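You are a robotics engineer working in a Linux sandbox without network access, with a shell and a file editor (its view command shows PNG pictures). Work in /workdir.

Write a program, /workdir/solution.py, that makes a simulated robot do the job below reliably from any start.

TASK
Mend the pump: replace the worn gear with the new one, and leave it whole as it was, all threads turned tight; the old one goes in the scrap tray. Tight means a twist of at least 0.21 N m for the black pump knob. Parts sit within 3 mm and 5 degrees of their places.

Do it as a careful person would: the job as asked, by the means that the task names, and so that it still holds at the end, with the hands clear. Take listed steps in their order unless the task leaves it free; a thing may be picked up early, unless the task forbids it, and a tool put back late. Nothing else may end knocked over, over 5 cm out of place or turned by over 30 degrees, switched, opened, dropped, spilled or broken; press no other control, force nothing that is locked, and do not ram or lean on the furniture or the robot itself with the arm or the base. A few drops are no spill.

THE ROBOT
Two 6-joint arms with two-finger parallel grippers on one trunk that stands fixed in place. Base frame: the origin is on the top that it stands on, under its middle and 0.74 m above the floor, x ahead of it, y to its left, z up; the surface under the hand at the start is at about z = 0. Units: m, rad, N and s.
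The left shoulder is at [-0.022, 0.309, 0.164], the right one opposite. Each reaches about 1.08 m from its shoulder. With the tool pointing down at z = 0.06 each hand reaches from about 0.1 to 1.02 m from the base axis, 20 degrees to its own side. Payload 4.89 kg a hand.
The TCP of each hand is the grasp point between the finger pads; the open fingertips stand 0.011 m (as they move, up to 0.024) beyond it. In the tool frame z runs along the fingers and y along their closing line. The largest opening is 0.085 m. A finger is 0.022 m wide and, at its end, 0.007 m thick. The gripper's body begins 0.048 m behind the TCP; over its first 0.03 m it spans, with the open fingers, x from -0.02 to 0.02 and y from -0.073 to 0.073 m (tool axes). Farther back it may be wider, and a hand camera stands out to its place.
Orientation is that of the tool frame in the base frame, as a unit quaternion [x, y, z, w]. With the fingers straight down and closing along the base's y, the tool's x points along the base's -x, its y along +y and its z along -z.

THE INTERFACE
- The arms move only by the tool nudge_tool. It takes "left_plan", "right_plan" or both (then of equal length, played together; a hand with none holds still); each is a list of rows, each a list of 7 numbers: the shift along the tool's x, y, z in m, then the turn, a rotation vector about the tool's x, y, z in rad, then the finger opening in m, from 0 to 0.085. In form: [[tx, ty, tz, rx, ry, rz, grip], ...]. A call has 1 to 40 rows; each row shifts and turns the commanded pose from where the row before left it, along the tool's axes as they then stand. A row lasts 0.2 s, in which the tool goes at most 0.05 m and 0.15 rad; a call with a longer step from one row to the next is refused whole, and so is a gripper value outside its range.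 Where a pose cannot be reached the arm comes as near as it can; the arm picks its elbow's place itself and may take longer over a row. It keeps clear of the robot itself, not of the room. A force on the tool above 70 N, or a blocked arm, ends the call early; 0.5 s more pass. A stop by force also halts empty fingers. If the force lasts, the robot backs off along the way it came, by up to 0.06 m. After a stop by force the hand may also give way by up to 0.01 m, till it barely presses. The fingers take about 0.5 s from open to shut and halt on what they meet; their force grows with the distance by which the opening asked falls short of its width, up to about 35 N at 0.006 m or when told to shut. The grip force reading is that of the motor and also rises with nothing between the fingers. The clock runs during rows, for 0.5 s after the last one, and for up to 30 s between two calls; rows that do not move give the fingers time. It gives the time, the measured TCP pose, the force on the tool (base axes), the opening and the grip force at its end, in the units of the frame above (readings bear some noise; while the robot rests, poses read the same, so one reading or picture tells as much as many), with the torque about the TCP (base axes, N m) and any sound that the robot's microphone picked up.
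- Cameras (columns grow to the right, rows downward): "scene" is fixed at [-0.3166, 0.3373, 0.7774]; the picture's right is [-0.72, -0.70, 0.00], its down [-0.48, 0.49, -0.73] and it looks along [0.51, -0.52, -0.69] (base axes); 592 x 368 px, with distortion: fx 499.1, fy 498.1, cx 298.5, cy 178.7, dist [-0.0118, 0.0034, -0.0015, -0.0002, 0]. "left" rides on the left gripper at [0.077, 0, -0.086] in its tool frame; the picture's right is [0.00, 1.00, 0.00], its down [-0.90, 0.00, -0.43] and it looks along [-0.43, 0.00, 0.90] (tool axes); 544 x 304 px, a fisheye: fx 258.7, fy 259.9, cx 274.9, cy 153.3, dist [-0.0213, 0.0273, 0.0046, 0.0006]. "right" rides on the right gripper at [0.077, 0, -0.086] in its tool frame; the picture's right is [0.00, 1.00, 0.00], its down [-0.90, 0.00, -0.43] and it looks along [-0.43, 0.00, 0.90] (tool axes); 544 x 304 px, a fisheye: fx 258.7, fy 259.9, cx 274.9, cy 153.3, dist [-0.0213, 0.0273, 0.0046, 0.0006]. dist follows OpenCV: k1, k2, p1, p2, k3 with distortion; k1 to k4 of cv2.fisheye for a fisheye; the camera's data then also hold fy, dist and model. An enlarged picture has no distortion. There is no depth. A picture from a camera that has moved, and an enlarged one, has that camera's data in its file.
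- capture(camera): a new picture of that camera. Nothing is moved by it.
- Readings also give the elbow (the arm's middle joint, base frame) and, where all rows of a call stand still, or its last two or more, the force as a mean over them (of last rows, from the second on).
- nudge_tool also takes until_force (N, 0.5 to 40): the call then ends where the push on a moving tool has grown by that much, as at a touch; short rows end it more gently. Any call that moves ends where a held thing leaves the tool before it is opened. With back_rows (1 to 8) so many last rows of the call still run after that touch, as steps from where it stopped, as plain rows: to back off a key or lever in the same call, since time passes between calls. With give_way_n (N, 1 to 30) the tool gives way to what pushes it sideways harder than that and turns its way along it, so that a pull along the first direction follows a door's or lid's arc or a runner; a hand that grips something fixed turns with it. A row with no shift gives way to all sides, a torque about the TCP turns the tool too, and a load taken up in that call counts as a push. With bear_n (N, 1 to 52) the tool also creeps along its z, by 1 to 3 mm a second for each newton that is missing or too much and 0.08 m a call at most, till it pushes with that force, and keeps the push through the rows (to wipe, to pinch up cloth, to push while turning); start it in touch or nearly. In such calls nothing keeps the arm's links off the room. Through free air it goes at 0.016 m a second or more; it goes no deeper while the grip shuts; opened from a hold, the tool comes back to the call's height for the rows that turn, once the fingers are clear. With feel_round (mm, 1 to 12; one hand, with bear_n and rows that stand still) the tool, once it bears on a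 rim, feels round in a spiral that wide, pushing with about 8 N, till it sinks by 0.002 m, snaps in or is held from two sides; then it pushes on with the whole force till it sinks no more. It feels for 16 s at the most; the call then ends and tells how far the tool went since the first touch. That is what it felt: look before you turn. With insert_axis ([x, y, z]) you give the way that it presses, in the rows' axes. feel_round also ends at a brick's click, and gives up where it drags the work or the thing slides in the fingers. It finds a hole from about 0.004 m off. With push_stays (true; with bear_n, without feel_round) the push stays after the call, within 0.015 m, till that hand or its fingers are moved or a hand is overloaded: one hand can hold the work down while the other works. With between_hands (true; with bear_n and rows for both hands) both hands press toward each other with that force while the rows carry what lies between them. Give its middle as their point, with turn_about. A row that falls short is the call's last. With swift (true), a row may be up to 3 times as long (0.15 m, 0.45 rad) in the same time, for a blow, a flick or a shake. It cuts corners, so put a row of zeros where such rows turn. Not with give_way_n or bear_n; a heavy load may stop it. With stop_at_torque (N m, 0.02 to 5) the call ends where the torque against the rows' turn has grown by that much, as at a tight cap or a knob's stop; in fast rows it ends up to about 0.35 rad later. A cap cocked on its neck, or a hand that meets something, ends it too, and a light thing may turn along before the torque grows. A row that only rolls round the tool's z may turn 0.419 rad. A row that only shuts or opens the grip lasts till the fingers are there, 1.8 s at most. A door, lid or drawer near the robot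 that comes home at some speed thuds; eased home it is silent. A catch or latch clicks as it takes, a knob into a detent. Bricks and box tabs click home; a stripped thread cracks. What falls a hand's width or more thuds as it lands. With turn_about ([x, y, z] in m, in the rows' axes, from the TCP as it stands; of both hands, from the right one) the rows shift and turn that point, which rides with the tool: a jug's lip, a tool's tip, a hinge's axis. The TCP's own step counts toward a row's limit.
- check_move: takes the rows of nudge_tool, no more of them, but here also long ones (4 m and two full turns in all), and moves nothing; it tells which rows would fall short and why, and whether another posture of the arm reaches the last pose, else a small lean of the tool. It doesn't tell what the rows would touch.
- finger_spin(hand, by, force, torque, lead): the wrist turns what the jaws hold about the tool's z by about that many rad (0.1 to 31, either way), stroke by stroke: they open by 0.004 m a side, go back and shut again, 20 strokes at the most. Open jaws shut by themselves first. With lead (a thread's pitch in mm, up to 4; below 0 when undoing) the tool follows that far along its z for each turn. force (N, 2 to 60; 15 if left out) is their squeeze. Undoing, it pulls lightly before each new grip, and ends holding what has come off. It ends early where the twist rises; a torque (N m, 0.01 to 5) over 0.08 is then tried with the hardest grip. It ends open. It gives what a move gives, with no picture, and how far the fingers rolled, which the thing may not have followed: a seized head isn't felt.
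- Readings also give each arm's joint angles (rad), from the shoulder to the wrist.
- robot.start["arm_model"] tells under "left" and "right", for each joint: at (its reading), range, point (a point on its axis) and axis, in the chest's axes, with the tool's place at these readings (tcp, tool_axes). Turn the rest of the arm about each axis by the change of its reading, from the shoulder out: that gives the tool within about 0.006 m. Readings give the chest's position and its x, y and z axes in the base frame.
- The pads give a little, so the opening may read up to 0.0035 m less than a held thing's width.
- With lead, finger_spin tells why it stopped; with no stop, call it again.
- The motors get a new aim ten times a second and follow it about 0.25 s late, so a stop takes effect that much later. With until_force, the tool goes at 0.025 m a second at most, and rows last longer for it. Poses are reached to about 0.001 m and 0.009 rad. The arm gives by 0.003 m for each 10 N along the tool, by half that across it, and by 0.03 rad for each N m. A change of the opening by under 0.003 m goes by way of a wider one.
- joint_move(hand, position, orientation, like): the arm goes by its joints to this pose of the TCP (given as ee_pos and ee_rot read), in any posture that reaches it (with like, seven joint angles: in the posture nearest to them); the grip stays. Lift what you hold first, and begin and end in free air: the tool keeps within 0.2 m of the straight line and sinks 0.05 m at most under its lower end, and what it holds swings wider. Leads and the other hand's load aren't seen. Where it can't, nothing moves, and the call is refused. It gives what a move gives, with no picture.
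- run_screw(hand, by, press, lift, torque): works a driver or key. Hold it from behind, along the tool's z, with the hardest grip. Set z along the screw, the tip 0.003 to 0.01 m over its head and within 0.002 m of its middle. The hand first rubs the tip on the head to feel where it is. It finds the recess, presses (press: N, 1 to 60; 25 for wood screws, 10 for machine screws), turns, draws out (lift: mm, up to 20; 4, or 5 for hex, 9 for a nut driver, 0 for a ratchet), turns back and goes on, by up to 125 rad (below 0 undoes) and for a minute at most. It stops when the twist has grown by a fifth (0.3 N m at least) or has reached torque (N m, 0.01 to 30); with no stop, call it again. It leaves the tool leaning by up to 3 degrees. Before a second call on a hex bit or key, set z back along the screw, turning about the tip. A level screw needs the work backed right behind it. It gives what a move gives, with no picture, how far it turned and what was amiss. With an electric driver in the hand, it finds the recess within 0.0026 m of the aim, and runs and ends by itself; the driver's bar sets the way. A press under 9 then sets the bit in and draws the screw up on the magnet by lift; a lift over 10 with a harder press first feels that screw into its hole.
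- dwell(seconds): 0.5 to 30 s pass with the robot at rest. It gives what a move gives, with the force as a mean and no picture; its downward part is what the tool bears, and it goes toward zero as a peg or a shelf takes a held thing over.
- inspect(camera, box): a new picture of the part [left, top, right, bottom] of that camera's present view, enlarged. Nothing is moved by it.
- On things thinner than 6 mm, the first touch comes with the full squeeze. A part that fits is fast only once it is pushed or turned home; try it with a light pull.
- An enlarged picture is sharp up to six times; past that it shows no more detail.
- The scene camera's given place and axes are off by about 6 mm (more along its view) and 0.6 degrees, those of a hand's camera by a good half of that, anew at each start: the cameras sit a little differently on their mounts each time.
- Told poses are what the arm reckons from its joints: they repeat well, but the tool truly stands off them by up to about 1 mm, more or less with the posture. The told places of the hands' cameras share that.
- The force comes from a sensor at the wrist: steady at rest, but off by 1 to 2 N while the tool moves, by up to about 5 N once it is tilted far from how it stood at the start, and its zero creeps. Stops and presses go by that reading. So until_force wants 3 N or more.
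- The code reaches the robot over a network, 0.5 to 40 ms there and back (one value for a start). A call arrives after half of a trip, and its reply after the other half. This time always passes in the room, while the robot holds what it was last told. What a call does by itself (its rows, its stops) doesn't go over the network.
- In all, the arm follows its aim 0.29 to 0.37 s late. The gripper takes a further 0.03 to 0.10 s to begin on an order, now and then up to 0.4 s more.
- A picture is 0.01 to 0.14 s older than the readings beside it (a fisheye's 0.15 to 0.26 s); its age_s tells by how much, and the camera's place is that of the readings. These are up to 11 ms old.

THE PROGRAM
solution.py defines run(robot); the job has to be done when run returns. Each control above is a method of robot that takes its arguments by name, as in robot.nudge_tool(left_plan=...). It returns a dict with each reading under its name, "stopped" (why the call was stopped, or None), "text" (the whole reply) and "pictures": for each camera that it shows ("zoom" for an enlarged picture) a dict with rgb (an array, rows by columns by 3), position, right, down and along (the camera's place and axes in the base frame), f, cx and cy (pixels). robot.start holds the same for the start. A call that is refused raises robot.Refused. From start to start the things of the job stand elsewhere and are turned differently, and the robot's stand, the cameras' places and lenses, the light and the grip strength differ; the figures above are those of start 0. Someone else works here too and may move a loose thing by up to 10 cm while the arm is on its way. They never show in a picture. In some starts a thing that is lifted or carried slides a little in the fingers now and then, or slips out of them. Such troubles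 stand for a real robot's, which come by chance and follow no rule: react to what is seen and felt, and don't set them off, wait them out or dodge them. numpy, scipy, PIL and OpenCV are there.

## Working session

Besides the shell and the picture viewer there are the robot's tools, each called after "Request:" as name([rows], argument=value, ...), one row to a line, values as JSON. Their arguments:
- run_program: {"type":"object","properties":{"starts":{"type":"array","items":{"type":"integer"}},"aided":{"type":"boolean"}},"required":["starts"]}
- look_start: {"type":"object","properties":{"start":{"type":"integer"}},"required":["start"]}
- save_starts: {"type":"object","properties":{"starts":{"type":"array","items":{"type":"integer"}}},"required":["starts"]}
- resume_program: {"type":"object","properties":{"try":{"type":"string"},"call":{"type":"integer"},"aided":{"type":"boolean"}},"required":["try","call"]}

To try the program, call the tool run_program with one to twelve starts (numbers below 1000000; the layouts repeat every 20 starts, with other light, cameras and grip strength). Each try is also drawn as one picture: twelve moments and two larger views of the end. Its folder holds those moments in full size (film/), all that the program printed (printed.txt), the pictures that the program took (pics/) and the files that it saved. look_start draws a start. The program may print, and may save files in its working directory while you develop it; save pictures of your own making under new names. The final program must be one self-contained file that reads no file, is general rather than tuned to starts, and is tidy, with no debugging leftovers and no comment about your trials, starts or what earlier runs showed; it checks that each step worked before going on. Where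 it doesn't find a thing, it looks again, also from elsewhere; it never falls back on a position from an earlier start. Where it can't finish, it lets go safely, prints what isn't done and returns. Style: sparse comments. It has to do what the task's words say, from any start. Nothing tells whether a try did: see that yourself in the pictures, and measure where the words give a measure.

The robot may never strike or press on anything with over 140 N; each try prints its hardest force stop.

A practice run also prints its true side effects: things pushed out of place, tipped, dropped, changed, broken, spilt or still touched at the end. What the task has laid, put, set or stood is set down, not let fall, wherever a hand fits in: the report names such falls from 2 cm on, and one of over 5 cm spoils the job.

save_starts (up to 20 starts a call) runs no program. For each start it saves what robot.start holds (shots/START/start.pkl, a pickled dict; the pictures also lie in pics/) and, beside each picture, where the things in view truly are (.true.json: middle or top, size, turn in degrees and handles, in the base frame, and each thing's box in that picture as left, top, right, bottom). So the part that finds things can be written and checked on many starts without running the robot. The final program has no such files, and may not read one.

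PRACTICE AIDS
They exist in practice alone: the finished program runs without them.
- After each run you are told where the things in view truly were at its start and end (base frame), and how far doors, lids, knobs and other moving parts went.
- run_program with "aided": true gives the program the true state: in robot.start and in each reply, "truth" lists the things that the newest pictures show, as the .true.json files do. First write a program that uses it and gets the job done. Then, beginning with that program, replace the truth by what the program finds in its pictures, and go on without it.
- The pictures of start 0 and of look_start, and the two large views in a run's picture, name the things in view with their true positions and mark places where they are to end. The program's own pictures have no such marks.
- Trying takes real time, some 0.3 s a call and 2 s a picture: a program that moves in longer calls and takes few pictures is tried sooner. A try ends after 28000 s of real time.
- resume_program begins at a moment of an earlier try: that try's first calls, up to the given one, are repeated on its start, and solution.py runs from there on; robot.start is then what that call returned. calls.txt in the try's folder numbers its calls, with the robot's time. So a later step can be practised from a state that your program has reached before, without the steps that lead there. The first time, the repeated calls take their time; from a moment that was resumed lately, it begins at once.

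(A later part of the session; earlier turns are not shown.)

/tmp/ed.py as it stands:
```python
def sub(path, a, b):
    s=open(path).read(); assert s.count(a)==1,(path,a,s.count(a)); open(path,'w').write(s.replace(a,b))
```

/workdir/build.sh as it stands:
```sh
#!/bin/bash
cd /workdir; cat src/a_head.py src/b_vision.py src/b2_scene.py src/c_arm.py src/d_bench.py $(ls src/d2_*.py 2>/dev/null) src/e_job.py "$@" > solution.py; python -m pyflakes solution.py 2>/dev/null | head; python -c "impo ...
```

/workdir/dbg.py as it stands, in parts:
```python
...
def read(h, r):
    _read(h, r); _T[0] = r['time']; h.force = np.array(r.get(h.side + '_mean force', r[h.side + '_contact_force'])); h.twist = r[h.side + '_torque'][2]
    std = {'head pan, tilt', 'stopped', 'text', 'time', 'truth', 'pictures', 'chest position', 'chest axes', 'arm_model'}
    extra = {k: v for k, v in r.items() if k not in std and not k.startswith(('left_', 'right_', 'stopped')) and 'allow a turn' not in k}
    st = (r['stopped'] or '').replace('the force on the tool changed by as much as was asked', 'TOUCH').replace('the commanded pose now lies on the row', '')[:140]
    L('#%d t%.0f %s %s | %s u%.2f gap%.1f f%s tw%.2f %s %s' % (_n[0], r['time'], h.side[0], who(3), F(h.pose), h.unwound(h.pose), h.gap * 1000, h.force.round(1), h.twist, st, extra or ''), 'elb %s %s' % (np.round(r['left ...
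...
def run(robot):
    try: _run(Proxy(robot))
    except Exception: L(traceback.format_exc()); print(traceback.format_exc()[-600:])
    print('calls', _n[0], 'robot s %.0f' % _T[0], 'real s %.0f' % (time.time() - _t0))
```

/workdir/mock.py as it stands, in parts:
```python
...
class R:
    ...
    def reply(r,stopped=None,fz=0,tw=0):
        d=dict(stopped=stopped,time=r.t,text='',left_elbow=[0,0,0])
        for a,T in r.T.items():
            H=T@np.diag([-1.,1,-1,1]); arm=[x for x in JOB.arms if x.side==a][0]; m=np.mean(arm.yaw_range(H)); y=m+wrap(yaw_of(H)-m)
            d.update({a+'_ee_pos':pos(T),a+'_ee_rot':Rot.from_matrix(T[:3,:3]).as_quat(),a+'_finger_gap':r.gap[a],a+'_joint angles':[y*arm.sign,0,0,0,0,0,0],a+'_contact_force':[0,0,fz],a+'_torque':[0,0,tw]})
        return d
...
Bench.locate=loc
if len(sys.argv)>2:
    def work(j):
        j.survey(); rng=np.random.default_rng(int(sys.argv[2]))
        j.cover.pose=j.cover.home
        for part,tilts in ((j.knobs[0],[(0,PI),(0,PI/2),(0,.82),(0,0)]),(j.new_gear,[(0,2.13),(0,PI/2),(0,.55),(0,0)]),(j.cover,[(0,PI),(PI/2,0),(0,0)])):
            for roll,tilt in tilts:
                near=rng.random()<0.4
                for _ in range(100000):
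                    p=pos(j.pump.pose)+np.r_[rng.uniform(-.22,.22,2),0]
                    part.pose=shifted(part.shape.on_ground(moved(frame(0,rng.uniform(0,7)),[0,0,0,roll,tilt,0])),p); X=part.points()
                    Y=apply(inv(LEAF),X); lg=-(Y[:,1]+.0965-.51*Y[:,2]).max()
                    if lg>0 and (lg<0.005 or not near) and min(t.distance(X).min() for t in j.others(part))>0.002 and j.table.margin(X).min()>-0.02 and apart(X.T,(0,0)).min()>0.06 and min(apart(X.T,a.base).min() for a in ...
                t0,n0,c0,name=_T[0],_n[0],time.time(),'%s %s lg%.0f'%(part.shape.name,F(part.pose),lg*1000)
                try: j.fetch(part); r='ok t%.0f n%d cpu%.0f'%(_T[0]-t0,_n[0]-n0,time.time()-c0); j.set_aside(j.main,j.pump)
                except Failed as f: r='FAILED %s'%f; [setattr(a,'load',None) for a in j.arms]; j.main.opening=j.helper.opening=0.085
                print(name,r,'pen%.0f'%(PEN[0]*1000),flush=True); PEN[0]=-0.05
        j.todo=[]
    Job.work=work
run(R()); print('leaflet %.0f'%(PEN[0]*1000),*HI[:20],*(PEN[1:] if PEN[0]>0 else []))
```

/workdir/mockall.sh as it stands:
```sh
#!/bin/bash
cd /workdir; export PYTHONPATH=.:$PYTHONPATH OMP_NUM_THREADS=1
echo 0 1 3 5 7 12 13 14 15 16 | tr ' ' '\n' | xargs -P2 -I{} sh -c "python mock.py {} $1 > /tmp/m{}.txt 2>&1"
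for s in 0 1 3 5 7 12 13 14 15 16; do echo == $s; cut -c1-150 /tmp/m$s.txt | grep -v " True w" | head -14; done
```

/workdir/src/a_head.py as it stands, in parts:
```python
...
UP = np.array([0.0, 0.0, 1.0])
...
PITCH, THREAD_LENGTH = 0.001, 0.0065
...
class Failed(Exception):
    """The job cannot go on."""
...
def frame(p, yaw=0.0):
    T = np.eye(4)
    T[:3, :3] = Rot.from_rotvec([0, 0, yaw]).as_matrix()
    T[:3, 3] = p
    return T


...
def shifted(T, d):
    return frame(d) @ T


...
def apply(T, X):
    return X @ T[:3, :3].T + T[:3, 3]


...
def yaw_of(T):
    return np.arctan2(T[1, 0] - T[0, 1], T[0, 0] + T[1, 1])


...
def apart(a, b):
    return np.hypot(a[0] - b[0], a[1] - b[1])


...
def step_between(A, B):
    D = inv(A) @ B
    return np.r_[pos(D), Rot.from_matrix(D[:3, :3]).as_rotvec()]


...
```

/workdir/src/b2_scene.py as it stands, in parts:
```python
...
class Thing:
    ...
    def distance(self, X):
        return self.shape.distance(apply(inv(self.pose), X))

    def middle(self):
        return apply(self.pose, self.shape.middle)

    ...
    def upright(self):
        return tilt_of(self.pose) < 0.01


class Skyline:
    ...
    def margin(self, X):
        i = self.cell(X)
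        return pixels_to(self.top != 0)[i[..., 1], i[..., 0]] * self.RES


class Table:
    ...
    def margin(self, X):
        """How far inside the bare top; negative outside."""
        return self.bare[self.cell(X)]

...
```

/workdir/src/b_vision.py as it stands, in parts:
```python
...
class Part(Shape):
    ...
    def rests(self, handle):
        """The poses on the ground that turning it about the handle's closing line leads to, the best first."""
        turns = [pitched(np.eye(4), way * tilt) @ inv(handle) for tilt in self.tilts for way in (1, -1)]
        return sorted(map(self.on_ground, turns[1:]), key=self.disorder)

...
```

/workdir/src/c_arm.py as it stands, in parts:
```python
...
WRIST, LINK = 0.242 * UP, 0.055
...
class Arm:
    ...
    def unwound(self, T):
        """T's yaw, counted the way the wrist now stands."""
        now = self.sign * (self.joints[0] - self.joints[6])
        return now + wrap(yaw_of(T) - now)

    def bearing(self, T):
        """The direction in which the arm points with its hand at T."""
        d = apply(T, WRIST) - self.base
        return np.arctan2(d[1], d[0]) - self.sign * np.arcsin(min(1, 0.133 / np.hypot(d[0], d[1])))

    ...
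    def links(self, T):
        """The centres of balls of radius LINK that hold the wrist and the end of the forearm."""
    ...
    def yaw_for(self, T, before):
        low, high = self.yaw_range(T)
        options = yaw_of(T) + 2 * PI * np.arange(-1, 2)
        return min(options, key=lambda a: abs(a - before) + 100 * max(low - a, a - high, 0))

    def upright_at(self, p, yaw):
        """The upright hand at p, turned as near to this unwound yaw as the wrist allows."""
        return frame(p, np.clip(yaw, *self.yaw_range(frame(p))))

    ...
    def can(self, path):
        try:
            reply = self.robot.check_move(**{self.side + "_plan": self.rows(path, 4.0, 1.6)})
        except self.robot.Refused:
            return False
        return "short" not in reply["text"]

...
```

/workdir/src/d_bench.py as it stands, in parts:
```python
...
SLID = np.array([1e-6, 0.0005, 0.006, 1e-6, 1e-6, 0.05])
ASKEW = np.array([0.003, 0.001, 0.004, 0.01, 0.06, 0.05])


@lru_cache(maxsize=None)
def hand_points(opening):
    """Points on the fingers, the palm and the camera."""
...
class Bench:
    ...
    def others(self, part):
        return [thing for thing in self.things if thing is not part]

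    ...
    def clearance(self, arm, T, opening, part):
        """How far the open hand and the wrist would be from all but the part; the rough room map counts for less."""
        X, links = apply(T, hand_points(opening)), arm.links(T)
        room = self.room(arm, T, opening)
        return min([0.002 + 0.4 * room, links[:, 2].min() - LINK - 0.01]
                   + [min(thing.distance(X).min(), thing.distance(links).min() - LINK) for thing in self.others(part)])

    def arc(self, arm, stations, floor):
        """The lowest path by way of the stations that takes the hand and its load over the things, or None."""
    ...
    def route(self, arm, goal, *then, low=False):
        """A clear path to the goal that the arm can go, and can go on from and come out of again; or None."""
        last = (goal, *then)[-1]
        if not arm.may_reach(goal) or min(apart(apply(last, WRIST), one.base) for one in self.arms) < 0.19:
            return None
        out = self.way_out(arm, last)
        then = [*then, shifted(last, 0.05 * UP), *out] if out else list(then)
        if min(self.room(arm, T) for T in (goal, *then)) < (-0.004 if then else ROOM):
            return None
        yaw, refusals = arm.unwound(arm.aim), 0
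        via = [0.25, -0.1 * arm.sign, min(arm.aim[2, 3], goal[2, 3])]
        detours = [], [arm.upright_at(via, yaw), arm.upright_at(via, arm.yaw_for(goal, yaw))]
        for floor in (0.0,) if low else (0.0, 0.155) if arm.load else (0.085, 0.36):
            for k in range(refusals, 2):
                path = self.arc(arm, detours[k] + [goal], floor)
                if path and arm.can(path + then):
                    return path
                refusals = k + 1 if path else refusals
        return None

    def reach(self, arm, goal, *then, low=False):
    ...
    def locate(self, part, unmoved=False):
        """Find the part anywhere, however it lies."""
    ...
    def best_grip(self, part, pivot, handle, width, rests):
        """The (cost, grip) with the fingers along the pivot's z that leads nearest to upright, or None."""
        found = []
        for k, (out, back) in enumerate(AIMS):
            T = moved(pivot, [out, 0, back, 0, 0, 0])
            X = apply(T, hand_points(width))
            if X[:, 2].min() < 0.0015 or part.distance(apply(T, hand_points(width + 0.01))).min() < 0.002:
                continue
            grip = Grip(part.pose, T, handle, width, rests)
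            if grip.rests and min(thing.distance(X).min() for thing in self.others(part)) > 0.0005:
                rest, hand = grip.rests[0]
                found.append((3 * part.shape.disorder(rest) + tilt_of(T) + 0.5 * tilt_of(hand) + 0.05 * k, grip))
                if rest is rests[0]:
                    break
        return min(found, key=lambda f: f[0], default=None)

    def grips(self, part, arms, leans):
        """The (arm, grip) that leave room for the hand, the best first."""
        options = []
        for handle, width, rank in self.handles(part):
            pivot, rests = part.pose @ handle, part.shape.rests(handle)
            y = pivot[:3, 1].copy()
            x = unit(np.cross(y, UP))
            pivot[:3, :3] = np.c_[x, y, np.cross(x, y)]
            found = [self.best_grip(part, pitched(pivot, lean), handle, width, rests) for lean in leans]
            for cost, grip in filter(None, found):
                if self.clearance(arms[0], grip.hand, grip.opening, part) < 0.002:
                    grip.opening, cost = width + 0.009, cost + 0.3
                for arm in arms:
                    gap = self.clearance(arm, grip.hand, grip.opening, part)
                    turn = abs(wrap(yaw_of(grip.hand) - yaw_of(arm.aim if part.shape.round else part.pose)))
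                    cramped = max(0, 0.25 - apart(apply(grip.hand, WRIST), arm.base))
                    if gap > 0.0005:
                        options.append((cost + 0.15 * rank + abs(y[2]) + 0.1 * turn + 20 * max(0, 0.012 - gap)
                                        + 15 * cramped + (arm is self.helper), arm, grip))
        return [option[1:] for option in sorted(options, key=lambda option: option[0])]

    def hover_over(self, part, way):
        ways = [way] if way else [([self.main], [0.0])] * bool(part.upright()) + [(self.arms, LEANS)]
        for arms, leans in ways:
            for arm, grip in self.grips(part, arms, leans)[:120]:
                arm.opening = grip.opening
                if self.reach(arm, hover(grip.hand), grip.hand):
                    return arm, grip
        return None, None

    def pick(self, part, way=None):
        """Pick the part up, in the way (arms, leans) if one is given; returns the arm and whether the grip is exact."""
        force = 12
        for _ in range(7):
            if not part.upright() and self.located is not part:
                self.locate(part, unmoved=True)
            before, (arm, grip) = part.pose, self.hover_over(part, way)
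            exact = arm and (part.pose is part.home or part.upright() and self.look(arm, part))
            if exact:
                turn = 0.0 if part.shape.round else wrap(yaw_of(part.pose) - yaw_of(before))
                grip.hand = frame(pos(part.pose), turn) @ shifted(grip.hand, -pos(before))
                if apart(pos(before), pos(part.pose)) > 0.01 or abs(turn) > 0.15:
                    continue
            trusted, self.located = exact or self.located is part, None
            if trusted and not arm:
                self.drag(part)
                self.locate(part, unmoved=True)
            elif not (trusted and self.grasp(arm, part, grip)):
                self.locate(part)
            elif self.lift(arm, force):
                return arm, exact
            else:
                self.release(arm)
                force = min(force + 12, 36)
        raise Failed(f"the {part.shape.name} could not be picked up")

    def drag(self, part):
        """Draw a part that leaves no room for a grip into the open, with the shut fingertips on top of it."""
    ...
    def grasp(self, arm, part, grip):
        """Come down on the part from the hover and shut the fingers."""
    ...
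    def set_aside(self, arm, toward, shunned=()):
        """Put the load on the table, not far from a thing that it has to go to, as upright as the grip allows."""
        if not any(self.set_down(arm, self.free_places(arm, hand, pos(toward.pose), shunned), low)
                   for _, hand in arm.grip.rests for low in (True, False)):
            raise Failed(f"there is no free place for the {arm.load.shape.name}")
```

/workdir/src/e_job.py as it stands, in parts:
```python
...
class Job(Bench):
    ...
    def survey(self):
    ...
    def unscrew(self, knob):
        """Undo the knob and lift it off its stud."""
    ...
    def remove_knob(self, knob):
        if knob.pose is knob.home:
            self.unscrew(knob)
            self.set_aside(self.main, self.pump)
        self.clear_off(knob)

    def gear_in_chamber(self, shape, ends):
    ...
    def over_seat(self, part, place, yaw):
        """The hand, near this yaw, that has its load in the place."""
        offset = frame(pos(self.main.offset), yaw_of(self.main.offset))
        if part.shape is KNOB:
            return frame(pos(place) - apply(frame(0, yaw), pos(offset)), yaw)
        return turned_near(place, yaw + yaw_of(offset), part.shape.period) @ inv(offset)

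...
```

View /workdir/runs/020_start55/film.png

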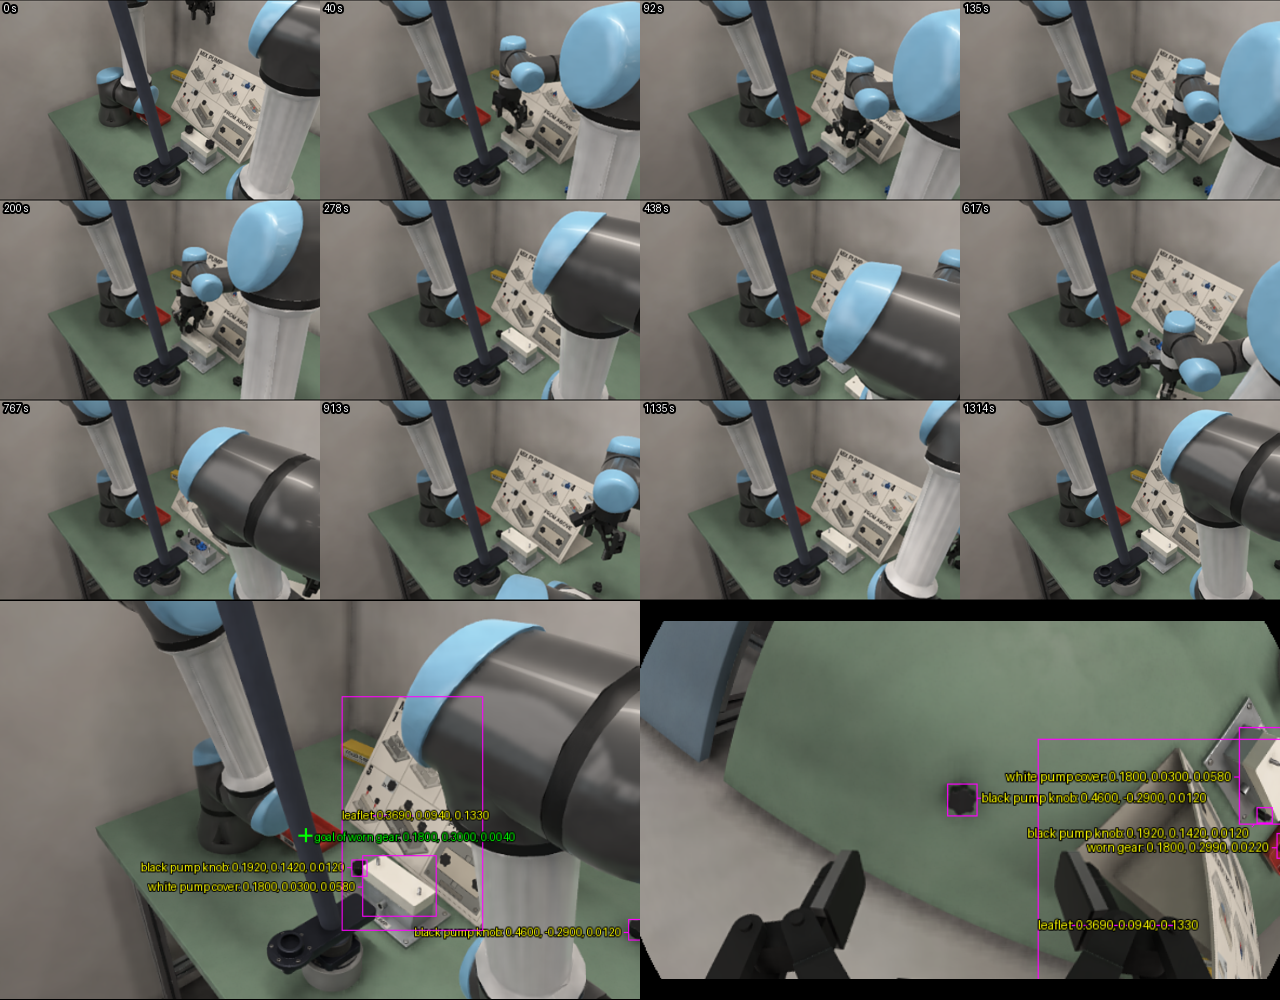

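```bash
cd /workdir && cp -r src old/src_v6 && cat /tmp/ed.py && cat > /tmp/e.py <<'EOF'
import sys; sys.path.insert(0,'/tmp')
from ed import sub
D='src/d_bench.py'; E='src/e_job.py'
sub(D,'''ASKEW = np.array([0.003, 0.001, 0.004, 0.01, 0.06, 0.05])
''','''ASKEW = np.array([0.003, 0.001, 0.004, 0.01, 0.06, 0.05])
PALM, PALM_RADIUS = np.array([(0, y, 0.07) for y in (-0.05, -0.025, 0, 0.025, 0.05)]), 0.023
BODY, BODY_RADIUS = np.array([(0, 0, 0.097), (0, 0, 0.12)]), 0.043
''')
sub(D,'''        X, links = apply(T, hand_points(opening)), arm.links(T)
        room = self.room(arm, T, opening)
        return min([0.002 + 0.4 * room, links[:, 2].min() - LINK - 0.01]
                   + [min(thing.distance(X).min(), thing.distance(links).min() - LINK) for thing in self.others(part)])
''','''        links = arm.links(T)
        balls = [(apply(T, hand_points(opening)), 0), (apply(T, PALM), PALM_RADIUS), (apply(T, BODY), BODY_RADIUS),
                 (links, LINK)]
        X, radii = np.vstack([X for X, _ in balls]), np.concatenate([np.full(len(X), r) for X, r in balls])
        return min([0.002 + 0.4 * self.room(arm, T, opening), links[:, 2].min() - LINK - 0.01]
                   + [(thing.distance(X) - radii).min() for thing in self.others(part)])
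''')
sub(D,'''        yaw, refusals = arm.unwound(arm.aim), 0
        via = [0.25, -0.1 * arm.sign, min(arm.aim[2, 3], goal[2, 3])]
        detours = [], [arm.upright_at(via, yaw), arm.upright_at(via, arm.yaw_for(goal, yaw))]
        for floor in (0.0,) if low else (0.0, 0.155) if arm.load else (0.085, 0.36):
            for k in range(refusals, 2):
                path = self.arc(arm, detours[k] + [goal], floor)
                if path and arm.can(path + then):
                    return path
                refusals = k + 1 if path else refusals
        return None
''','''        yaw, z = arm.unwound(arm.aim), min(arm.aim[2, 3], goal[2, 3])
        detours = [[]] + [[arm.upright_at([0.25, -y * arm.sign, z], a) for a in (yaw, arm.yaw_for(goal, yaw))]
                          for y in (0.1, 0.21)]
        refused = []
        for floor in (0.0,) if low else (0.0, 0.155) if arm.load else (0.085, 0.36):
            for k, detour in enumerate(detours):
                path = k not in refused and len(refused) < 2 and self.arc(arm, detour + [goal], floor)
                if path and arm.can(path + then):
                    return path
                refused += [k] if path else []
        return None
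''')
sub(D,'''    def grips(self, part, arms, leans):
        """The (arm, grip) that leave room for the hand, the best first."""
''','''    def grips(self, part, arms, leans, missed=()):
        """The (arm, grip) that leave room for the hand, the best first; those like the missed ones come late."""
''')
sub(D,'''                    grip.opening, cost = width + 0.009, cost + 0.3
''','''                    grip.opening, cost = width + 0.009, cost + 0.3
                cost += sum(0.5 * max(0, 1.5 - np.linalg.norm(step_between(T, grip.hand)[3:])) for T in missed)
''')
sub(D,'''    def hover_over(self, part, way):''','''    def hover_over(self, part, way, missed):''')
sub(D,'''self.grips(part, arms, leans)[:120]''','''self.grips(part, arms, leans, missed)[:120]''')
sub(D,'''        force = 12
        for _ in range(7):
            if not part.upright() and self.located is not part:
                self.locate(part, unmoved=True)
            before, (arm, grip) = part.pose, self.hover_over(part, way)
''','''        force, missed = 12, []
        for _ in range(9):
            if not part.upright() and self.located is not part:
                self.locate(part, unmoved=True)
            before, (arm, grip) = part.pose, self.hover_over(part, way, missed)
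''')
sub(D,'''                    continue
            trusted, self.located = exact or self.located is part, None
            if trusted and not arm:
                self.drag(part)
                self.locate(part, unmoved=True)
            elif not (trusted and self.grasp(arm, part, grip)):
                self.locate(part)
''','''                    continue
            elif arm and part.upright() and part.shape.round and not missed:
                missed.append(grip.hand)  # glare can hide it from one side
                continue
            trusted, self.located = exact or self.located is part, None
            if not trusted:
                self.locate(part)
            elif not arm:
                self.drag(part)
                self.locate(part, unmoved=True)
            elif not self.grasp(arm, part, grip):
                missed += [grip.hand] * (part.shape.round or not exact)
                self.locate(part)
''')
sub(E,'''            self.set_aside(self.main, self.pump)
            self.locate(part, unmoved=True)
        raise Failed(f"the {part.shape.name} does not go''','''            self.set_aside(self.main, self.pump, [part.middle()])
            self.locate(part, unmoved=True)
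        raise Failed(f"the {part.shape.name} does not go''')
EOF
python /tmp/e.py && ./build.sh dbg.py && time ./mockall.sh 2>&1 | cut -c1-140 | head -60
```

```text
def sub(path, a, b):
    s=open(path).read(); assert s.count(a)==1,(path,a,s.count(a)); open(path,'w').write(s.replace(a,b))
1847 solution.py
== 0
The pump is mended.
calls 274 robot s 463 real s 11
leaflet -19 k97 k97 c97 w97 n108 n108 n113 c99 k99 k99
== 1
The pump is mended.
calls 260 robot s 444 real s 9
leaflet -19 k97 k97 c97 w97 n97 c99 k99 k99
== 3
The pump is mended.
calls 259 robot s 441 real s 8
leaflet -18 k97 k97 c97 w97 n97 c99 k99 k99
== 5
   right worn gear False w12 [178.  -36.4  30. ] y72.0 t0.0 pick [178.  -36.4  72. ] y90.0 t0.0 place 90 0 t208 n123 cpu8
The pump is mended.
calls 357 robot s 499 real s 17
leaflet -26 k97 k97 c97 w78 w114 w114 n114 n114 n97 c99 k99 k99
== 7
The pump is mended.
calls 260 robot s 445 real s 8
leaflet -50 k97 k97 c97 w97 n78 c99 k99 k99
== 12
The pump is mended.
calls 274 robot s 460 real s 11
leaflet -46 k97 k97 c97 w97 n114 n114 n97 c99 k99 k99
== 13
The pump is mended.
calls 260 robot s 445 real s 8
leaflet -32 k97 k97 c97 w97 n78 c99 k99 k99
== 14
   right worn gear False w12 [176.   63.6  30. ] y72.0 t0.0 pick [176.   63.6  72. ] y90.0 t0.0 place 90 0 t211 n122 cpu8
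The pump is mended.
calls 295 robot s 485 real s 13
leaflet -50 k97 k97 c97 w97 w108 w108 n97 c99 k99 k99
== 15
   right worn gear False w12 [180.   12.6  30. ] y72.0 t0.0 pick [180.   12.6  72. ] y90.0 t0.0 place 90 0 t209 n123 cpu8
The pump is mended.
calls 288 robot s 483 real s 12
leaflet -31 k97 k97 c97 w97 w114 w114 n97 c99 k99 k99
== 16
   right worn gear False w12 [130.  -87.4  30. ] y72.0 t0.0 pick [130.  -87.4  72. ] y90.0 t0.0 place 90 0 t219 n124 cpu8
The pump is mended.
calls 305 robot s 517 real s 15
leaflet -18 k97 k97 c97 w97 w108 w108 n109 n108 n97 c99 k99 k99
real	1m7.556s
user	1m52.384s
sys	0m6.400s
```

```bash
cd /workdir && python - <<'EOF'
import sys; sys.path.insert(0,'/tmp')
from ed import sub
sub('src/d_bench.py','missed += [grip.hand] * (part.shape.round or not exact)','missed.append(grip.hand)')
s=open('mock.py').read()
s=s[:s.index('if len(sys.argv)>2:\n    def work')]+'''
def work(j):
    j.survey(); k=j.knobs[0]; j.unscrew(k); arm=j.main; out=[]
    hand=arm.grip.rests[0][1]; loose=shifted(k.home,THREAD_LENGTH*UP); n=0
    for x in np.arange(0.1,0.6,0.05):
        row=''
        for y in np.arange(0.55,-0.6,-0.05):
            p=np.array([x,y,0]); c=' '
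            ok=min(apart(p,a.base) for a in j.arms)>0.26 and apart(p,arm.base)<0.72 and apart(p,(0,0))>0.125 and j.table.margin(p)>0.028 and j.table.room(p+0.1*UP)>0.058 and min(t.distance(p+0.01*UP) for t in j.others(k))>0.03
            if ok:
                res=[]
                for a in (0,1.5,-1.5):
                    T=arm.upright_at(p+0.04*UP,arm.bearing(frame(p))+a)
                    if j.room(arm,T,0.052)<0.005: continue
                    RB.T[arm.side]=T@np.diag([-1.,1,-1,1]); arm.read(RB.reply()); arm.aim=T.copy()
                    res.append(any(j.route(arm,shifted(j.over_seat(k,loose,yw),0.0225*UP),j.over_seat(k,loose,yw)) for yw in (yaw_of(T),arm.bearing(loose))))
                c=' ' if not res else '.' if all(res) else 'x' if any(res) else 'X'
            row+=c
        out.append(row)
    print('\\n'.join('|'+r+'|' for r in out[::-1])); j.todo=[]
Job.work=work
RB=R(); run(RB)
'''
open('t15.py','w').write(s)
EOF
./build.sh dbg.py; export PYTHONPATH=. OMP_NUM_THREADS=1; echo 0 1 3 5 7 12 13 14 15 16 | tr ' ' '\n' | xargs -P2 -I{} sh -c "python t15.py {} > /tmp/m{}.txt 2>&1"; paste /tmp/m{0,1,3,5,7}.txt | head -10; echo; paste /tmp/m{12,13,14,15,16}.txt | head -10
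```

```text
1847 solution.py
Traceback (most recent call last):	Traceback (most recent call last):	Traceback (most recent call last):	Traceback (most recent call last):	Traceback (most recent call last):
  File "/workdir/t15.py", line 2, in <module>	  File "/workdir/t15.py", line 2, in <module>	  File "/workdir/t15.py", line 2, in <module>	  File "/workdir/t15.py", line 2, in <module>	  File "/workdir/t15.py", line 2, in <module>
    from dev0 import *	    from dev0 import *	    from dev0 import *	    from dev0 import *	    from dev0 import *
  File "/workdir/dev0.py", line 1, in <module>	  File "/workdir/dev0.py", line 1, in <module>	  File "/workdir/dev0.py", line 1, in <module>	  File "/workdir/dev0.py", line 1, in <module>	  File "/workdir/dev0.py", line 1, in <module>
    import json, numpy as np, cv2	    import json, numpy as np, cv2	    import json, numpy as np, cv2	    import json, numpy as np, cv2	    import json, numpy as np, cv2
ModuleNotFoundError: No module named 'cv2'	ModuleNotFoundError: No module named 'cv2'	ModuleNotFoundError: No module named 'cv2'	ModuleNotFoundError: No module named 'cv2'	ModuleNotFoundError: No module named 'cv2'

Traceback (most recent call last):	Traceback (most recent call last):	Traceback (most recent call last):	Traceback (most recent call last):	Traceback (most recent call last):
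  File "/workdir/t15.py", line 2, in <module>	  File "/workdir/t15.py", line 2, in <module>	  File "/workdir/t15.py", line 2, in <module>	  File "/workdir/t15.py", line 2, in <module>	  File "/workdir/t15.py", line 2, in <module>
    from dev0 import *	    from dev0 import *	    from dev0 import *	    from dev0 import *	    from dev0 import *
  File "/workdir/dev0.py", line 1, in <module>	  File "/workdir/dev0.py", line 1, in <module>	  File "/workdir/dev0.py", line 1, in <module>	  File "/workdir/dev0.py", line 1, in <module>	  File "/workdir/dev0.py", line 1, in <module>
    import json, numpy as np, cv2	    import json, numpy as np, cv2	    import json, numpy as np, cv2	    import json, numpy as np, cv2	    import json, numpy as np, cv2
ModuleNotFoundError: No module named 'cv2'	ModuleNotFoundError: No module named 'cv2'	ModuleNotFoundError: No module named 'cv2'	ModuleNotFoundError: No module named 'cv2'	ModuleNotFoundError: No module named 'cv2'
```

```bash
cd /workdir; export PYTHONPATH=.:$PYTHONPATH OMP_NUM_THREADS=1; echo 0 1 3 5 7 12 13 14 15 16 | tr ' ' '\n' | xargs -P2 -I{} sh -c "python t15.py {} > /tmp/m{}.txt 2>&1"; paste /tmp/m{0,1,3,5,7}.txt | head -10 | cut -c1-170; echo; paste /tmp/m{12,13,14,15,16}.txt | head -10 | cut -c1-170
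```

```text
|                       |	|                       |	|                   xx  |	|                X....  |	|                ....   |
|                       |	|                       |	|                  .... |	|                xx.... |	|               .....   |
|                       |	|                       |	|                  .... |	|                ...... |	|              ......   |
|                      .|	|        .              |	|               ........|	|                .......|	|        ..   ........  |
|                     ..|	|       ....          ..|	|            ...........|	|               ........|	|             ......... |
|      .               X|	|        ..    ...     X|	|         ..    ...    X|	|           .......    X|	|      .      .....     |
|          ..           |	|        ..    .        |	|         ..    .       |	|        ..    ..       |	|             ...       |
|          ..           |	|        ..    .        |	|         ..    .       |	|        ..    ..       |	|             ...       |
|          ..           |	|        ..    .        |	|        ...            |	|        ..    .        |	|        .......        |
|        ..   ..        |	|        ..   ..        |	|        ..   .         |	|        ..    .        |	|        ..   ..        |

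|                       |	|               x...    |	|               ....    |	|                ....   |	|                       |
|                  .    |	|              .....    |	|               x...    |	|                xxx    |	|                       |
|                  x... |	|              .....    |	|               ....    |	|                .x...  |	|                       |
|        ..        .....|	|        ..   ......    |	|               .....   |	|                x....  |	|                     ..|
|          .      ......|	|       .    .........  |	|              .......  |	|               ....... |	|                   ....|
|      .   ..    ..    X|	|      ..    ......     |	|             .....     |	|               ...     |	|       ..     ....    X|
|          ..           |	|       .    ....       |	|       .    ....       |	|              ..       |	|       .........       |
|          ..           |	|       .    ....       |	|       .     ...       |	|       ..    ..        |	|         ..    .       |
|        .......        |	|         ......        |	|             ..        |	|        .    ..        |	|         ..            |
|        ..   ..        |	|        ..   ..        |	|             ..        |	|        .    ..        |	|         .             |
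```

```bash
cd /workdir && cat p_drop.py p_move.py | head -80; ./build.sh dbg.py p_drop.py p_move.py
```

```text
_play = Arm.play
_rng = [None]; _dropped = set(); _count = [None]; _job = [None]
_init = Job.__init__
def init(j, r):
    _job[0] = j; _init(j, r); _rng[0] = np.random.default_rng(int(np.asarray(r.start['pictures']['scene']['rgb']).sum()))
Job.__init__ = init
def play(h, rows, **o):
    key = _job[0].todo[0][0] if _job[0].todo else None
    if not h.load or key in _dropped or 'reach' not in who() + who(4) and 'lift' not in who():
        return _play(h, rows, **o)
    if 'lift' in who():
        if _rng[0].random() > 0.12: return _play(h, rows, **o)
        k = int(_rng[0].integers(1, len(rows) + 1))
    else:
        k = int(_rng[0].integers(0, max(1, len(rows) - 2)))
    _dropped.add(key)
    if _rng[0].random() > 0.6: return _play(h, rows, **o)
    loose = [r[:6] + [h.gap + 0.007] for r in (rows[k:k + 2] + h.still(2))[:2]]
    L('    DROP', key, k, len(rows))
    return _play(h, rows[:k] + loose + h.still(4), **{})
Arm.play = play
_mv = set()
def misplace(j, thing, lo):
    for _ in range(300):
        d = heading(_rng[0].uniform(0, 7)) * _rng[0].uniform(lo, 0.1); X = thing.points() + d
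        if min(t.distance(X).min() for t in j.others(thing)) > 0.02 and j.table.margin(X * [1, 1, 0]).min() > -0.0 and j.table.room(X).min() > 0.03 and min(apart(X.mean(0), a.base) for a in j.arms) > (0.2 if thing is j.tray else 0.25):
            thing.pose = shifted(thing.pose, d); L('    MISPLACE', thing.shape.name, d * 1000); print('MISPLACE', thing.shape.name, '#%d' % _n[0], (d * 1000).round()); return
_pk = Bench.pick
def pick(j, part, way=None):
    if part not in _mv and part.pose is not part.home and part.upright() and part.pose[2, 3] < 0.002 and j.todo[0][0].startswith('fit'):
        _mv.add(part)
        if _rng[0].random() < 0.3: misplace(j, part, 0.015); j.located = None
    if part is j.worn_gear and j.tray not in _mv:
        _mv.add(j.tray)
        if _rng[0].random() < 0.7: misplace(j, j.tray, 0.03)
    return _pk(j, part, way)
Bench.pick = pick
1884 solution.py
```

Request:
run_program(starts=[42,55,43,48,50,51], aided=true)

```text
start 42: the program ran to its end; ended at 278 s after 141 calls; force stops 0; side effects: pump knob on the floor; picture: runs/021_start42/film.png
truly, at the start (base frame, m): new gear middle [0.231, -0.189, 0.018], turned -20.0 degrees; white pump cover middle [0.23, -0.02, 0.058], turned -90.0 degrees; black pump knob middle [0.23, 0.031, 0.082], turned -90.0 degrees; black pump knob middle [0.23, -0.071, 0.082], turned -90.0 degrees; scrap tray top [0.23, 0.25, 0.004], turned -87.0 degrees; leaflet middle [0.494, 0.088, 0.133], turned -102.0 degrees; grease carton middle [0.56, 0.41, 0.02], turned -82.0 degrees
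truly, at the end (base frame, m): new gear middle [0.226, -0.196, 0.018], turned -29.0 degrees; white pump cover middle [0.23, -0.02, 0.058], turned -90.0 degrees; black pump knob middle [0.23, 0.031, 0.082], turned -90.0 degrees; black pump knob middle [-0.843, 0.568, -0.724], turned -22.0 degrees; scrap tray top [0.23, 0.25, 0.004], turned -87.0 degrees
SLIP knob #69 [ 264.9 -111.3   77.8] y171.2 t0.1
Stopped (Failed): the knob was not found
Not done: take off the first knob; take off the second knob; take off the cover; find the worn gear; put the worn gear in the tray; fit the new gear; fit the cover; fit and tighten the first knob; fit and tighten the second knob; check the result
calls 141 robot s 278 real s 488

start 55: the program ran to its end; ended at 1255 s after 724 calls; force stops 0; side effects: none; picture: runs/021_start55/film.png
truly, at the start (base frame, m): new gear middle [0.186, -0.201, 0.018], turned -5.0 degrees; white pump cover middle [0.18, 0.03, 0.058], turned -90.0 degrees; black pump knob middle [0.18, 0.081, 0.082], turned -90.0 degrees; black pump knob middle [0.18, -0.021, 0.082], turned -90.0 degrees; scrap tray top [0.18, 0.3, 0.004], turned -87.0 degrees; grease carton middle [0.51, 0.46, 0.02], turned -82.0 degrees; leaflet middle [0.369, 0.094, 0.133], turned -95.0 degrees
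truly, at the end (base frame, m): new gear middle [0.18, 0.014, 0.048], turned -144.0 degrees; white pump cover middle [0.18, 0.031, 0.058], turned -90.0 degrees; black pump knob middle [0.18, 0.081, 0.081], turned -14.0 degrees; black pump knob middle [0.18, -0.021, 0.081], turned -163.0 degrees; worn gear middle [0.18, 0.297, 0.022], turned -113.0 degrees; scrap tray top [0.18, 0.3, 0.004], turned -87.0 degrees; leaflet middle [0.369, 0.094, 0.133], turned -95.0 degrees; scrap tray middle [0.18, 0.3, 0.014], turned -87.0 degrees
SLIP knob #69 [182.6 -50.   84. ] y111.0 t0.3
SLIP knob #132 [195.2 135.5  52.2] y138.8 t0.3
MISPLACE new gear #231 [20. -2.  0.]
SLIP new gear #248 [181.2 -59.5  77.5] y117.9 t0.2
SLIP knob #377 [146.1 -76.3  82.9] y-170.5 t77.5
MISPLACE knob #575 [-51.  68.   0.]
MISPLACE knob #646 [33. 11.  0.]
The pump is mended.
calls 724 robot s 1255 real s 2136

start 43: the program ran to its end; ended at 924 s after 509 calls; force stops 0; side effects: none; picture: runs/021_start43/film.png
truly, at the start (base frame, m): new gear middle [0.109, -0.188, 0.018], turned 152.0 degrees; white pump cover middle [0.23, -0.07, 0.058], turned -90.0 degrees; black pump knob middle [0.23, -0.019, 0.082], turned -90.0 degrees; black pump knob middle [0.23, -0.121, 0.082], turned -90.0 degrees; scrap tray top [0.23, 0.2, 0.004], turned -87.0 degrees; leaflet middle [0.481, -0.047, 0.133], turned -72.0 degrees; grease carton middle [0.56, 0.36, 0.02], turned -82.0 degrees
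truly, at the end (base frame, m): steel drive gear middle [0.23, -0.054, 0.048], turned -90.0 degrees; new gear middle [0.23, -0.086, 0.048], turned -108.0 degrees; white pump cover middle [0.23, -0.07, 0.058], turned -89.0 degrees; black pump knob middle [0.23, -0.019, 0.081], turned 45.0 degrees; black pump knob middle [0.23, -0.121, 0.081], turned 74.0 degrees; worn gear middle [0.228, 0.199, 0.022], turned -71.0 degrees; scrap tray top [0.23, 0.2, 0.004], turned -87.0 degrees; leaflet middle [0.481, -0.047, 0.133], turned -72.0 degrees; scrap tray middle [0.23, 0.2, 0.014], turned -87.0 degrees
SLIP knob #69 [ 276.8 -174.7   57.4] y-173.9 t0.3
SLIP cover #136 [230.9 -69.5  87.2] y89.9 t0.3
MISPLACE scrap tray #170 [ 3. 47.  0.]
The pump is mended.
calls 509 robot s 924 real s 1515

start 48: the program ran to its end; ended at 1228 s after 586 calls; force stops 0; side effects: none; picture: runs/021_start48/film.png
truly, at the start (base frame, m): new gear middle [0.387, -0.343, 0.018], turned 130.0 degrees; white pump cover middle [0.28, -0.12, 0.058], turned -90.0 degrees; black pump knob middle [0.28, -0.069, 0.082], turned -90.0 degrees; black pump knob middle [0.28, -0.171, 0.082], turned -90.0 degrees; scrap tray top [0.28, 0.15, 0.004], turned -87.0 degrees; leaflet middle [0.559, -0.074, 0.133], turned -94.0 degrees; grease carton middle [0.61, 0.31, 0.02], turned -82.0 degrees
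truly, at the end (base frame, m): new gear middle [0.28, -0.136, 0.048], turned -72.0 degrees; white pump cover middle [0.28, -0.119, 0.058], turned -90.0 degrees; black pump knob middle [0.28, -0.069, 0.081], turned 3.0 degrees; black pump knob middle [0.28, -0.171, 0.081], turned 47.0 degrees; worn gear middle [0.281, 0.149, 0.022], turned 136.0 degrees; scrap tray top [0.28, 0.15, 0.004], turned -87.0 degrees; leaflet middle [0.559, -0.074, 0.133], turned -94.0 degrees; scrap tray middle [0.28, 0.15, 0.014], turned -87.0 degrees
SLIP knob #71 [ 280.  -211.    91.3] y151.8 t0.3
SLIP cover #138 [383.5 -86.6  47.1] y89.8 t0.4
MISPLACE scrap tray #172 [76. 35.  0.]
SLIP worn gear #182 [308.5 -15.9  51.4] y71.9 t0.2
MISPLACE new gear #281 [ 71. -51.   0.]
SLIP knob #358 [ 308.9 -318.   131.4] y82.0 t152.5
MISPLACE knob #429 [-13. -15.   0.]
MISPLACE knob #480 [41.  2.  0.]
SLIP knob #515 [253.7 -11.   30. ] y151.5 t0.5
The pump is mended.
calls 586 robot s 1228 real s 1885

start 50: the program ran to its end; ended at 1027 s after 512 calls; force stops 0; side effects: none; picture: runs/021_start50/film.png
truly, at the start (base frame, m): new gear middle [0.434, -0.071, 0.018], turned -110.0 degrees; white pump cover middle [0.28, -0.07, 0.058], turned -90.0 degrees; black pump knob middle [0.28, -0.019, 0.082], turned -90.0 degrees; black pump knob middle [0.28, -0.121, 0.082], turned -90.0 degrees; scrap tray top [0.28, 0.2, 0.004], turned -87.0 degrees; leaflet middle [0.594, -0.189, 0.133], turned -85.0 degrees; grease carton middle [0.61, 0.36, 0.02], turned -82.0 degrees; scrap tray middle [0.28, 0.2, 0.014], turned -87.0 degrees
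truly, at the end (base frame, m): steel drive gear middle [0.28, -0.054, 0.048], turned -91.0 degrees; new gear middle [0.28, -0.086, 0.048], turned -180.0 degrees; white pump cover middle [0.28, -0.07, 0.058], turned -90.0 degrees; black pump knob middle [0.28, -0.019, 0.081], turned 52.0 degrees; black pump knob middle [0.28, -0.121, 0.081], turned 43.0 degrees; worn gear middle [0.28, 0.198, 0.022], turned -76.0 degrees; scrap tray top [0.28, 0.2, 0.004], turned -87.0 degrees; scrap tray middle [0.28, 0.2, 0.014], turned -87.0 degrees; leaflet middle [0.594, -0.189, 0.133], turned -85.0 degrees
SLIP knob #109 [286.   -8.5  98.7] y-150.8 t0.2
SLIP cover #159 [280.3 -69.8  73.4] y90.0 t0.2
MISPLACE scrap tray #193 [44. 22.  0.]
MISPLACE new gear #237 [-30. -94.   0.]
SLIP new gear #274 [279.9 -86.2  59.6] y107.8 t0.3
SLIP knob #362 [ 351.7 -112.8   45.4] y-162.7 t0.1
SLIP knob #440 [303.6  17.5  75.5] y-155.8 t0.1
The pump is mended.
calls 512 robot s 1027 real s 1676

start 51: the program ran to its end; ended at 828 s after 437 calls; force stops 0; side effects: none; picture: runs/021_start51/film.png
truly, at the start (base frame, m): new gear middle [0.353, -0.125, 0.018], turned 100.0 degrees; white pump cover middle [0.23, -0.02, 0.058], turned -90.0 degrees; black pump knob middle [0.23, 0.031, 0.082], turned -90.0 degrees; black pump knob middle [0.23, -0.071, 0.082], turned -90.0 degrees; scrap tray top [0.23, 0.25, 0.004], turned -87.0 degrees; leaflet middle [0.533, -0.008, 0.133], turned -97.0 degrees; grease carton middle [0.56, 0.41, 0.02], turned -82.0 degrees
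truly, at the end (base frame, m): steel drive gear middle [0.23, -0.004, 0.048], turned -90.0 degrees; white pump cover middle [0.23, -0.02, 0.058], turned -90.0 degrees; black pump knob middle [0.23, 0.031, 0.081], turned 72.0 degrees; black pump knob middle [0.23, -0.071, 0.081], turned -156.0 degrees; worn gear middle [0.229, 0.248, 0.022], turned -72.0 degrees; scrap tray top [0.23, 0.25, 0.004], turned -87.0 degrees; leaflet middle [0.533, -0.008, 0.133], turned -97.0 degrees; scrap tray middle [0.23, 0.25, 0.014], turned -87.0 degrees
MISPLACE scrap tray #127 [-83.  -8.   0.]
SLIP new gear #177 [308.1 -92.5  30.4] y165.5 t0.1
SLIP knob #287 [278.3 -61.   81.7] y-160.4 t0.1
SLIP knob #365 [330.5  16.7  26.2] y-169.5 t0.2
The pump is mended.
calls 437 robot s 828 real s 1278
```

```bash
cd /workdir && ./build.sh && awk 'length>120' solution.py | head; grep -n "#" solution.py | head; grep -n "open(\|truth\|pickle\|print(\|import " solution.py; python -m pyflakes solution.py; sed -n '/def pick/,/could not be picked/p' solution.py; tail -c 200 solution.py | cat -A | tail -3; cp solution.py old/final_a.py
```

```text
1764 solution.py
13:# The pump: distances from its middle and heights over the table.
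1263:                missed.append(grip.hand)  # glare can hide it from one side
2:from functools import lru_cache
4:import cv2
5:import numpy as np
6:from scipy.ndimage import gaussian_filter1d, map_coordinates, maximum_filter1d
7:from scipy.optimize import least_squares
8:from scipy.spatial.transform import Rotation as Rot
1763:            print(f"Stopped ({type(why).__name__}): {why}")
1764:    print("Not done: " + "; ".join(name for name, _ in job.todo) if job.todo else "The pump is mended.")
    def pick(self, part, way=None):
        """Pick the part up, in the way (arms, leans) if one is given; returns the arm and whether the grip is exact."""
        force, missed = 12, []
        for _ in range(9):
            if not part.upright() and self.located is not part:
                self.locate(part, unmoved=True)
            before, (arm, grip) = part.pose, self.hover_over(part, way, missed)
            exact = arm and (part.pose is part.home or part.upright() and self.look(arm, part))
            if exact:
                turn = 0.0 if part.shape.round else wrap(yaw_of(part.pose) - yaw_of(before))
                grip.hand = frame(pos(part.pose), turn) @ shifted(grip.hand, -pos(before))
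                if apart(pos(before), pos(part.pose)) > 0.01 or abs(turn) > 0.15:
                    continue
            elif arm and part.upright() and part.shape.round and not missed:
                missed.append(grip.hand)  # glare can hide it from one side
                continue
            trusted, self.located = exact or self.located is part, None
            if not trusted:
                self.locate(part)
            elif not arm:
                self.drag(part)
                self.locate(part, unmoved=True)
            elif not self.grasp(arm, part, grip):
                missed.append(grip.hand)
                self.locate(part)
            elif self.lift(arm, force):
                return arm, exact
            else:
                self.release(arm)
                force = min(force + 12, 36)
        raise Failed(f"the {part.shape.name} could not be picked up")
        except Exception as why:$
            print(f"Stopped ({type(why).__name__}): {why}")$
    print("Not done: " + "; ".join(name for name, _ in job.todo) if job.todo else "The pump is mended.")$
python3.13: No module named pyflakes
```

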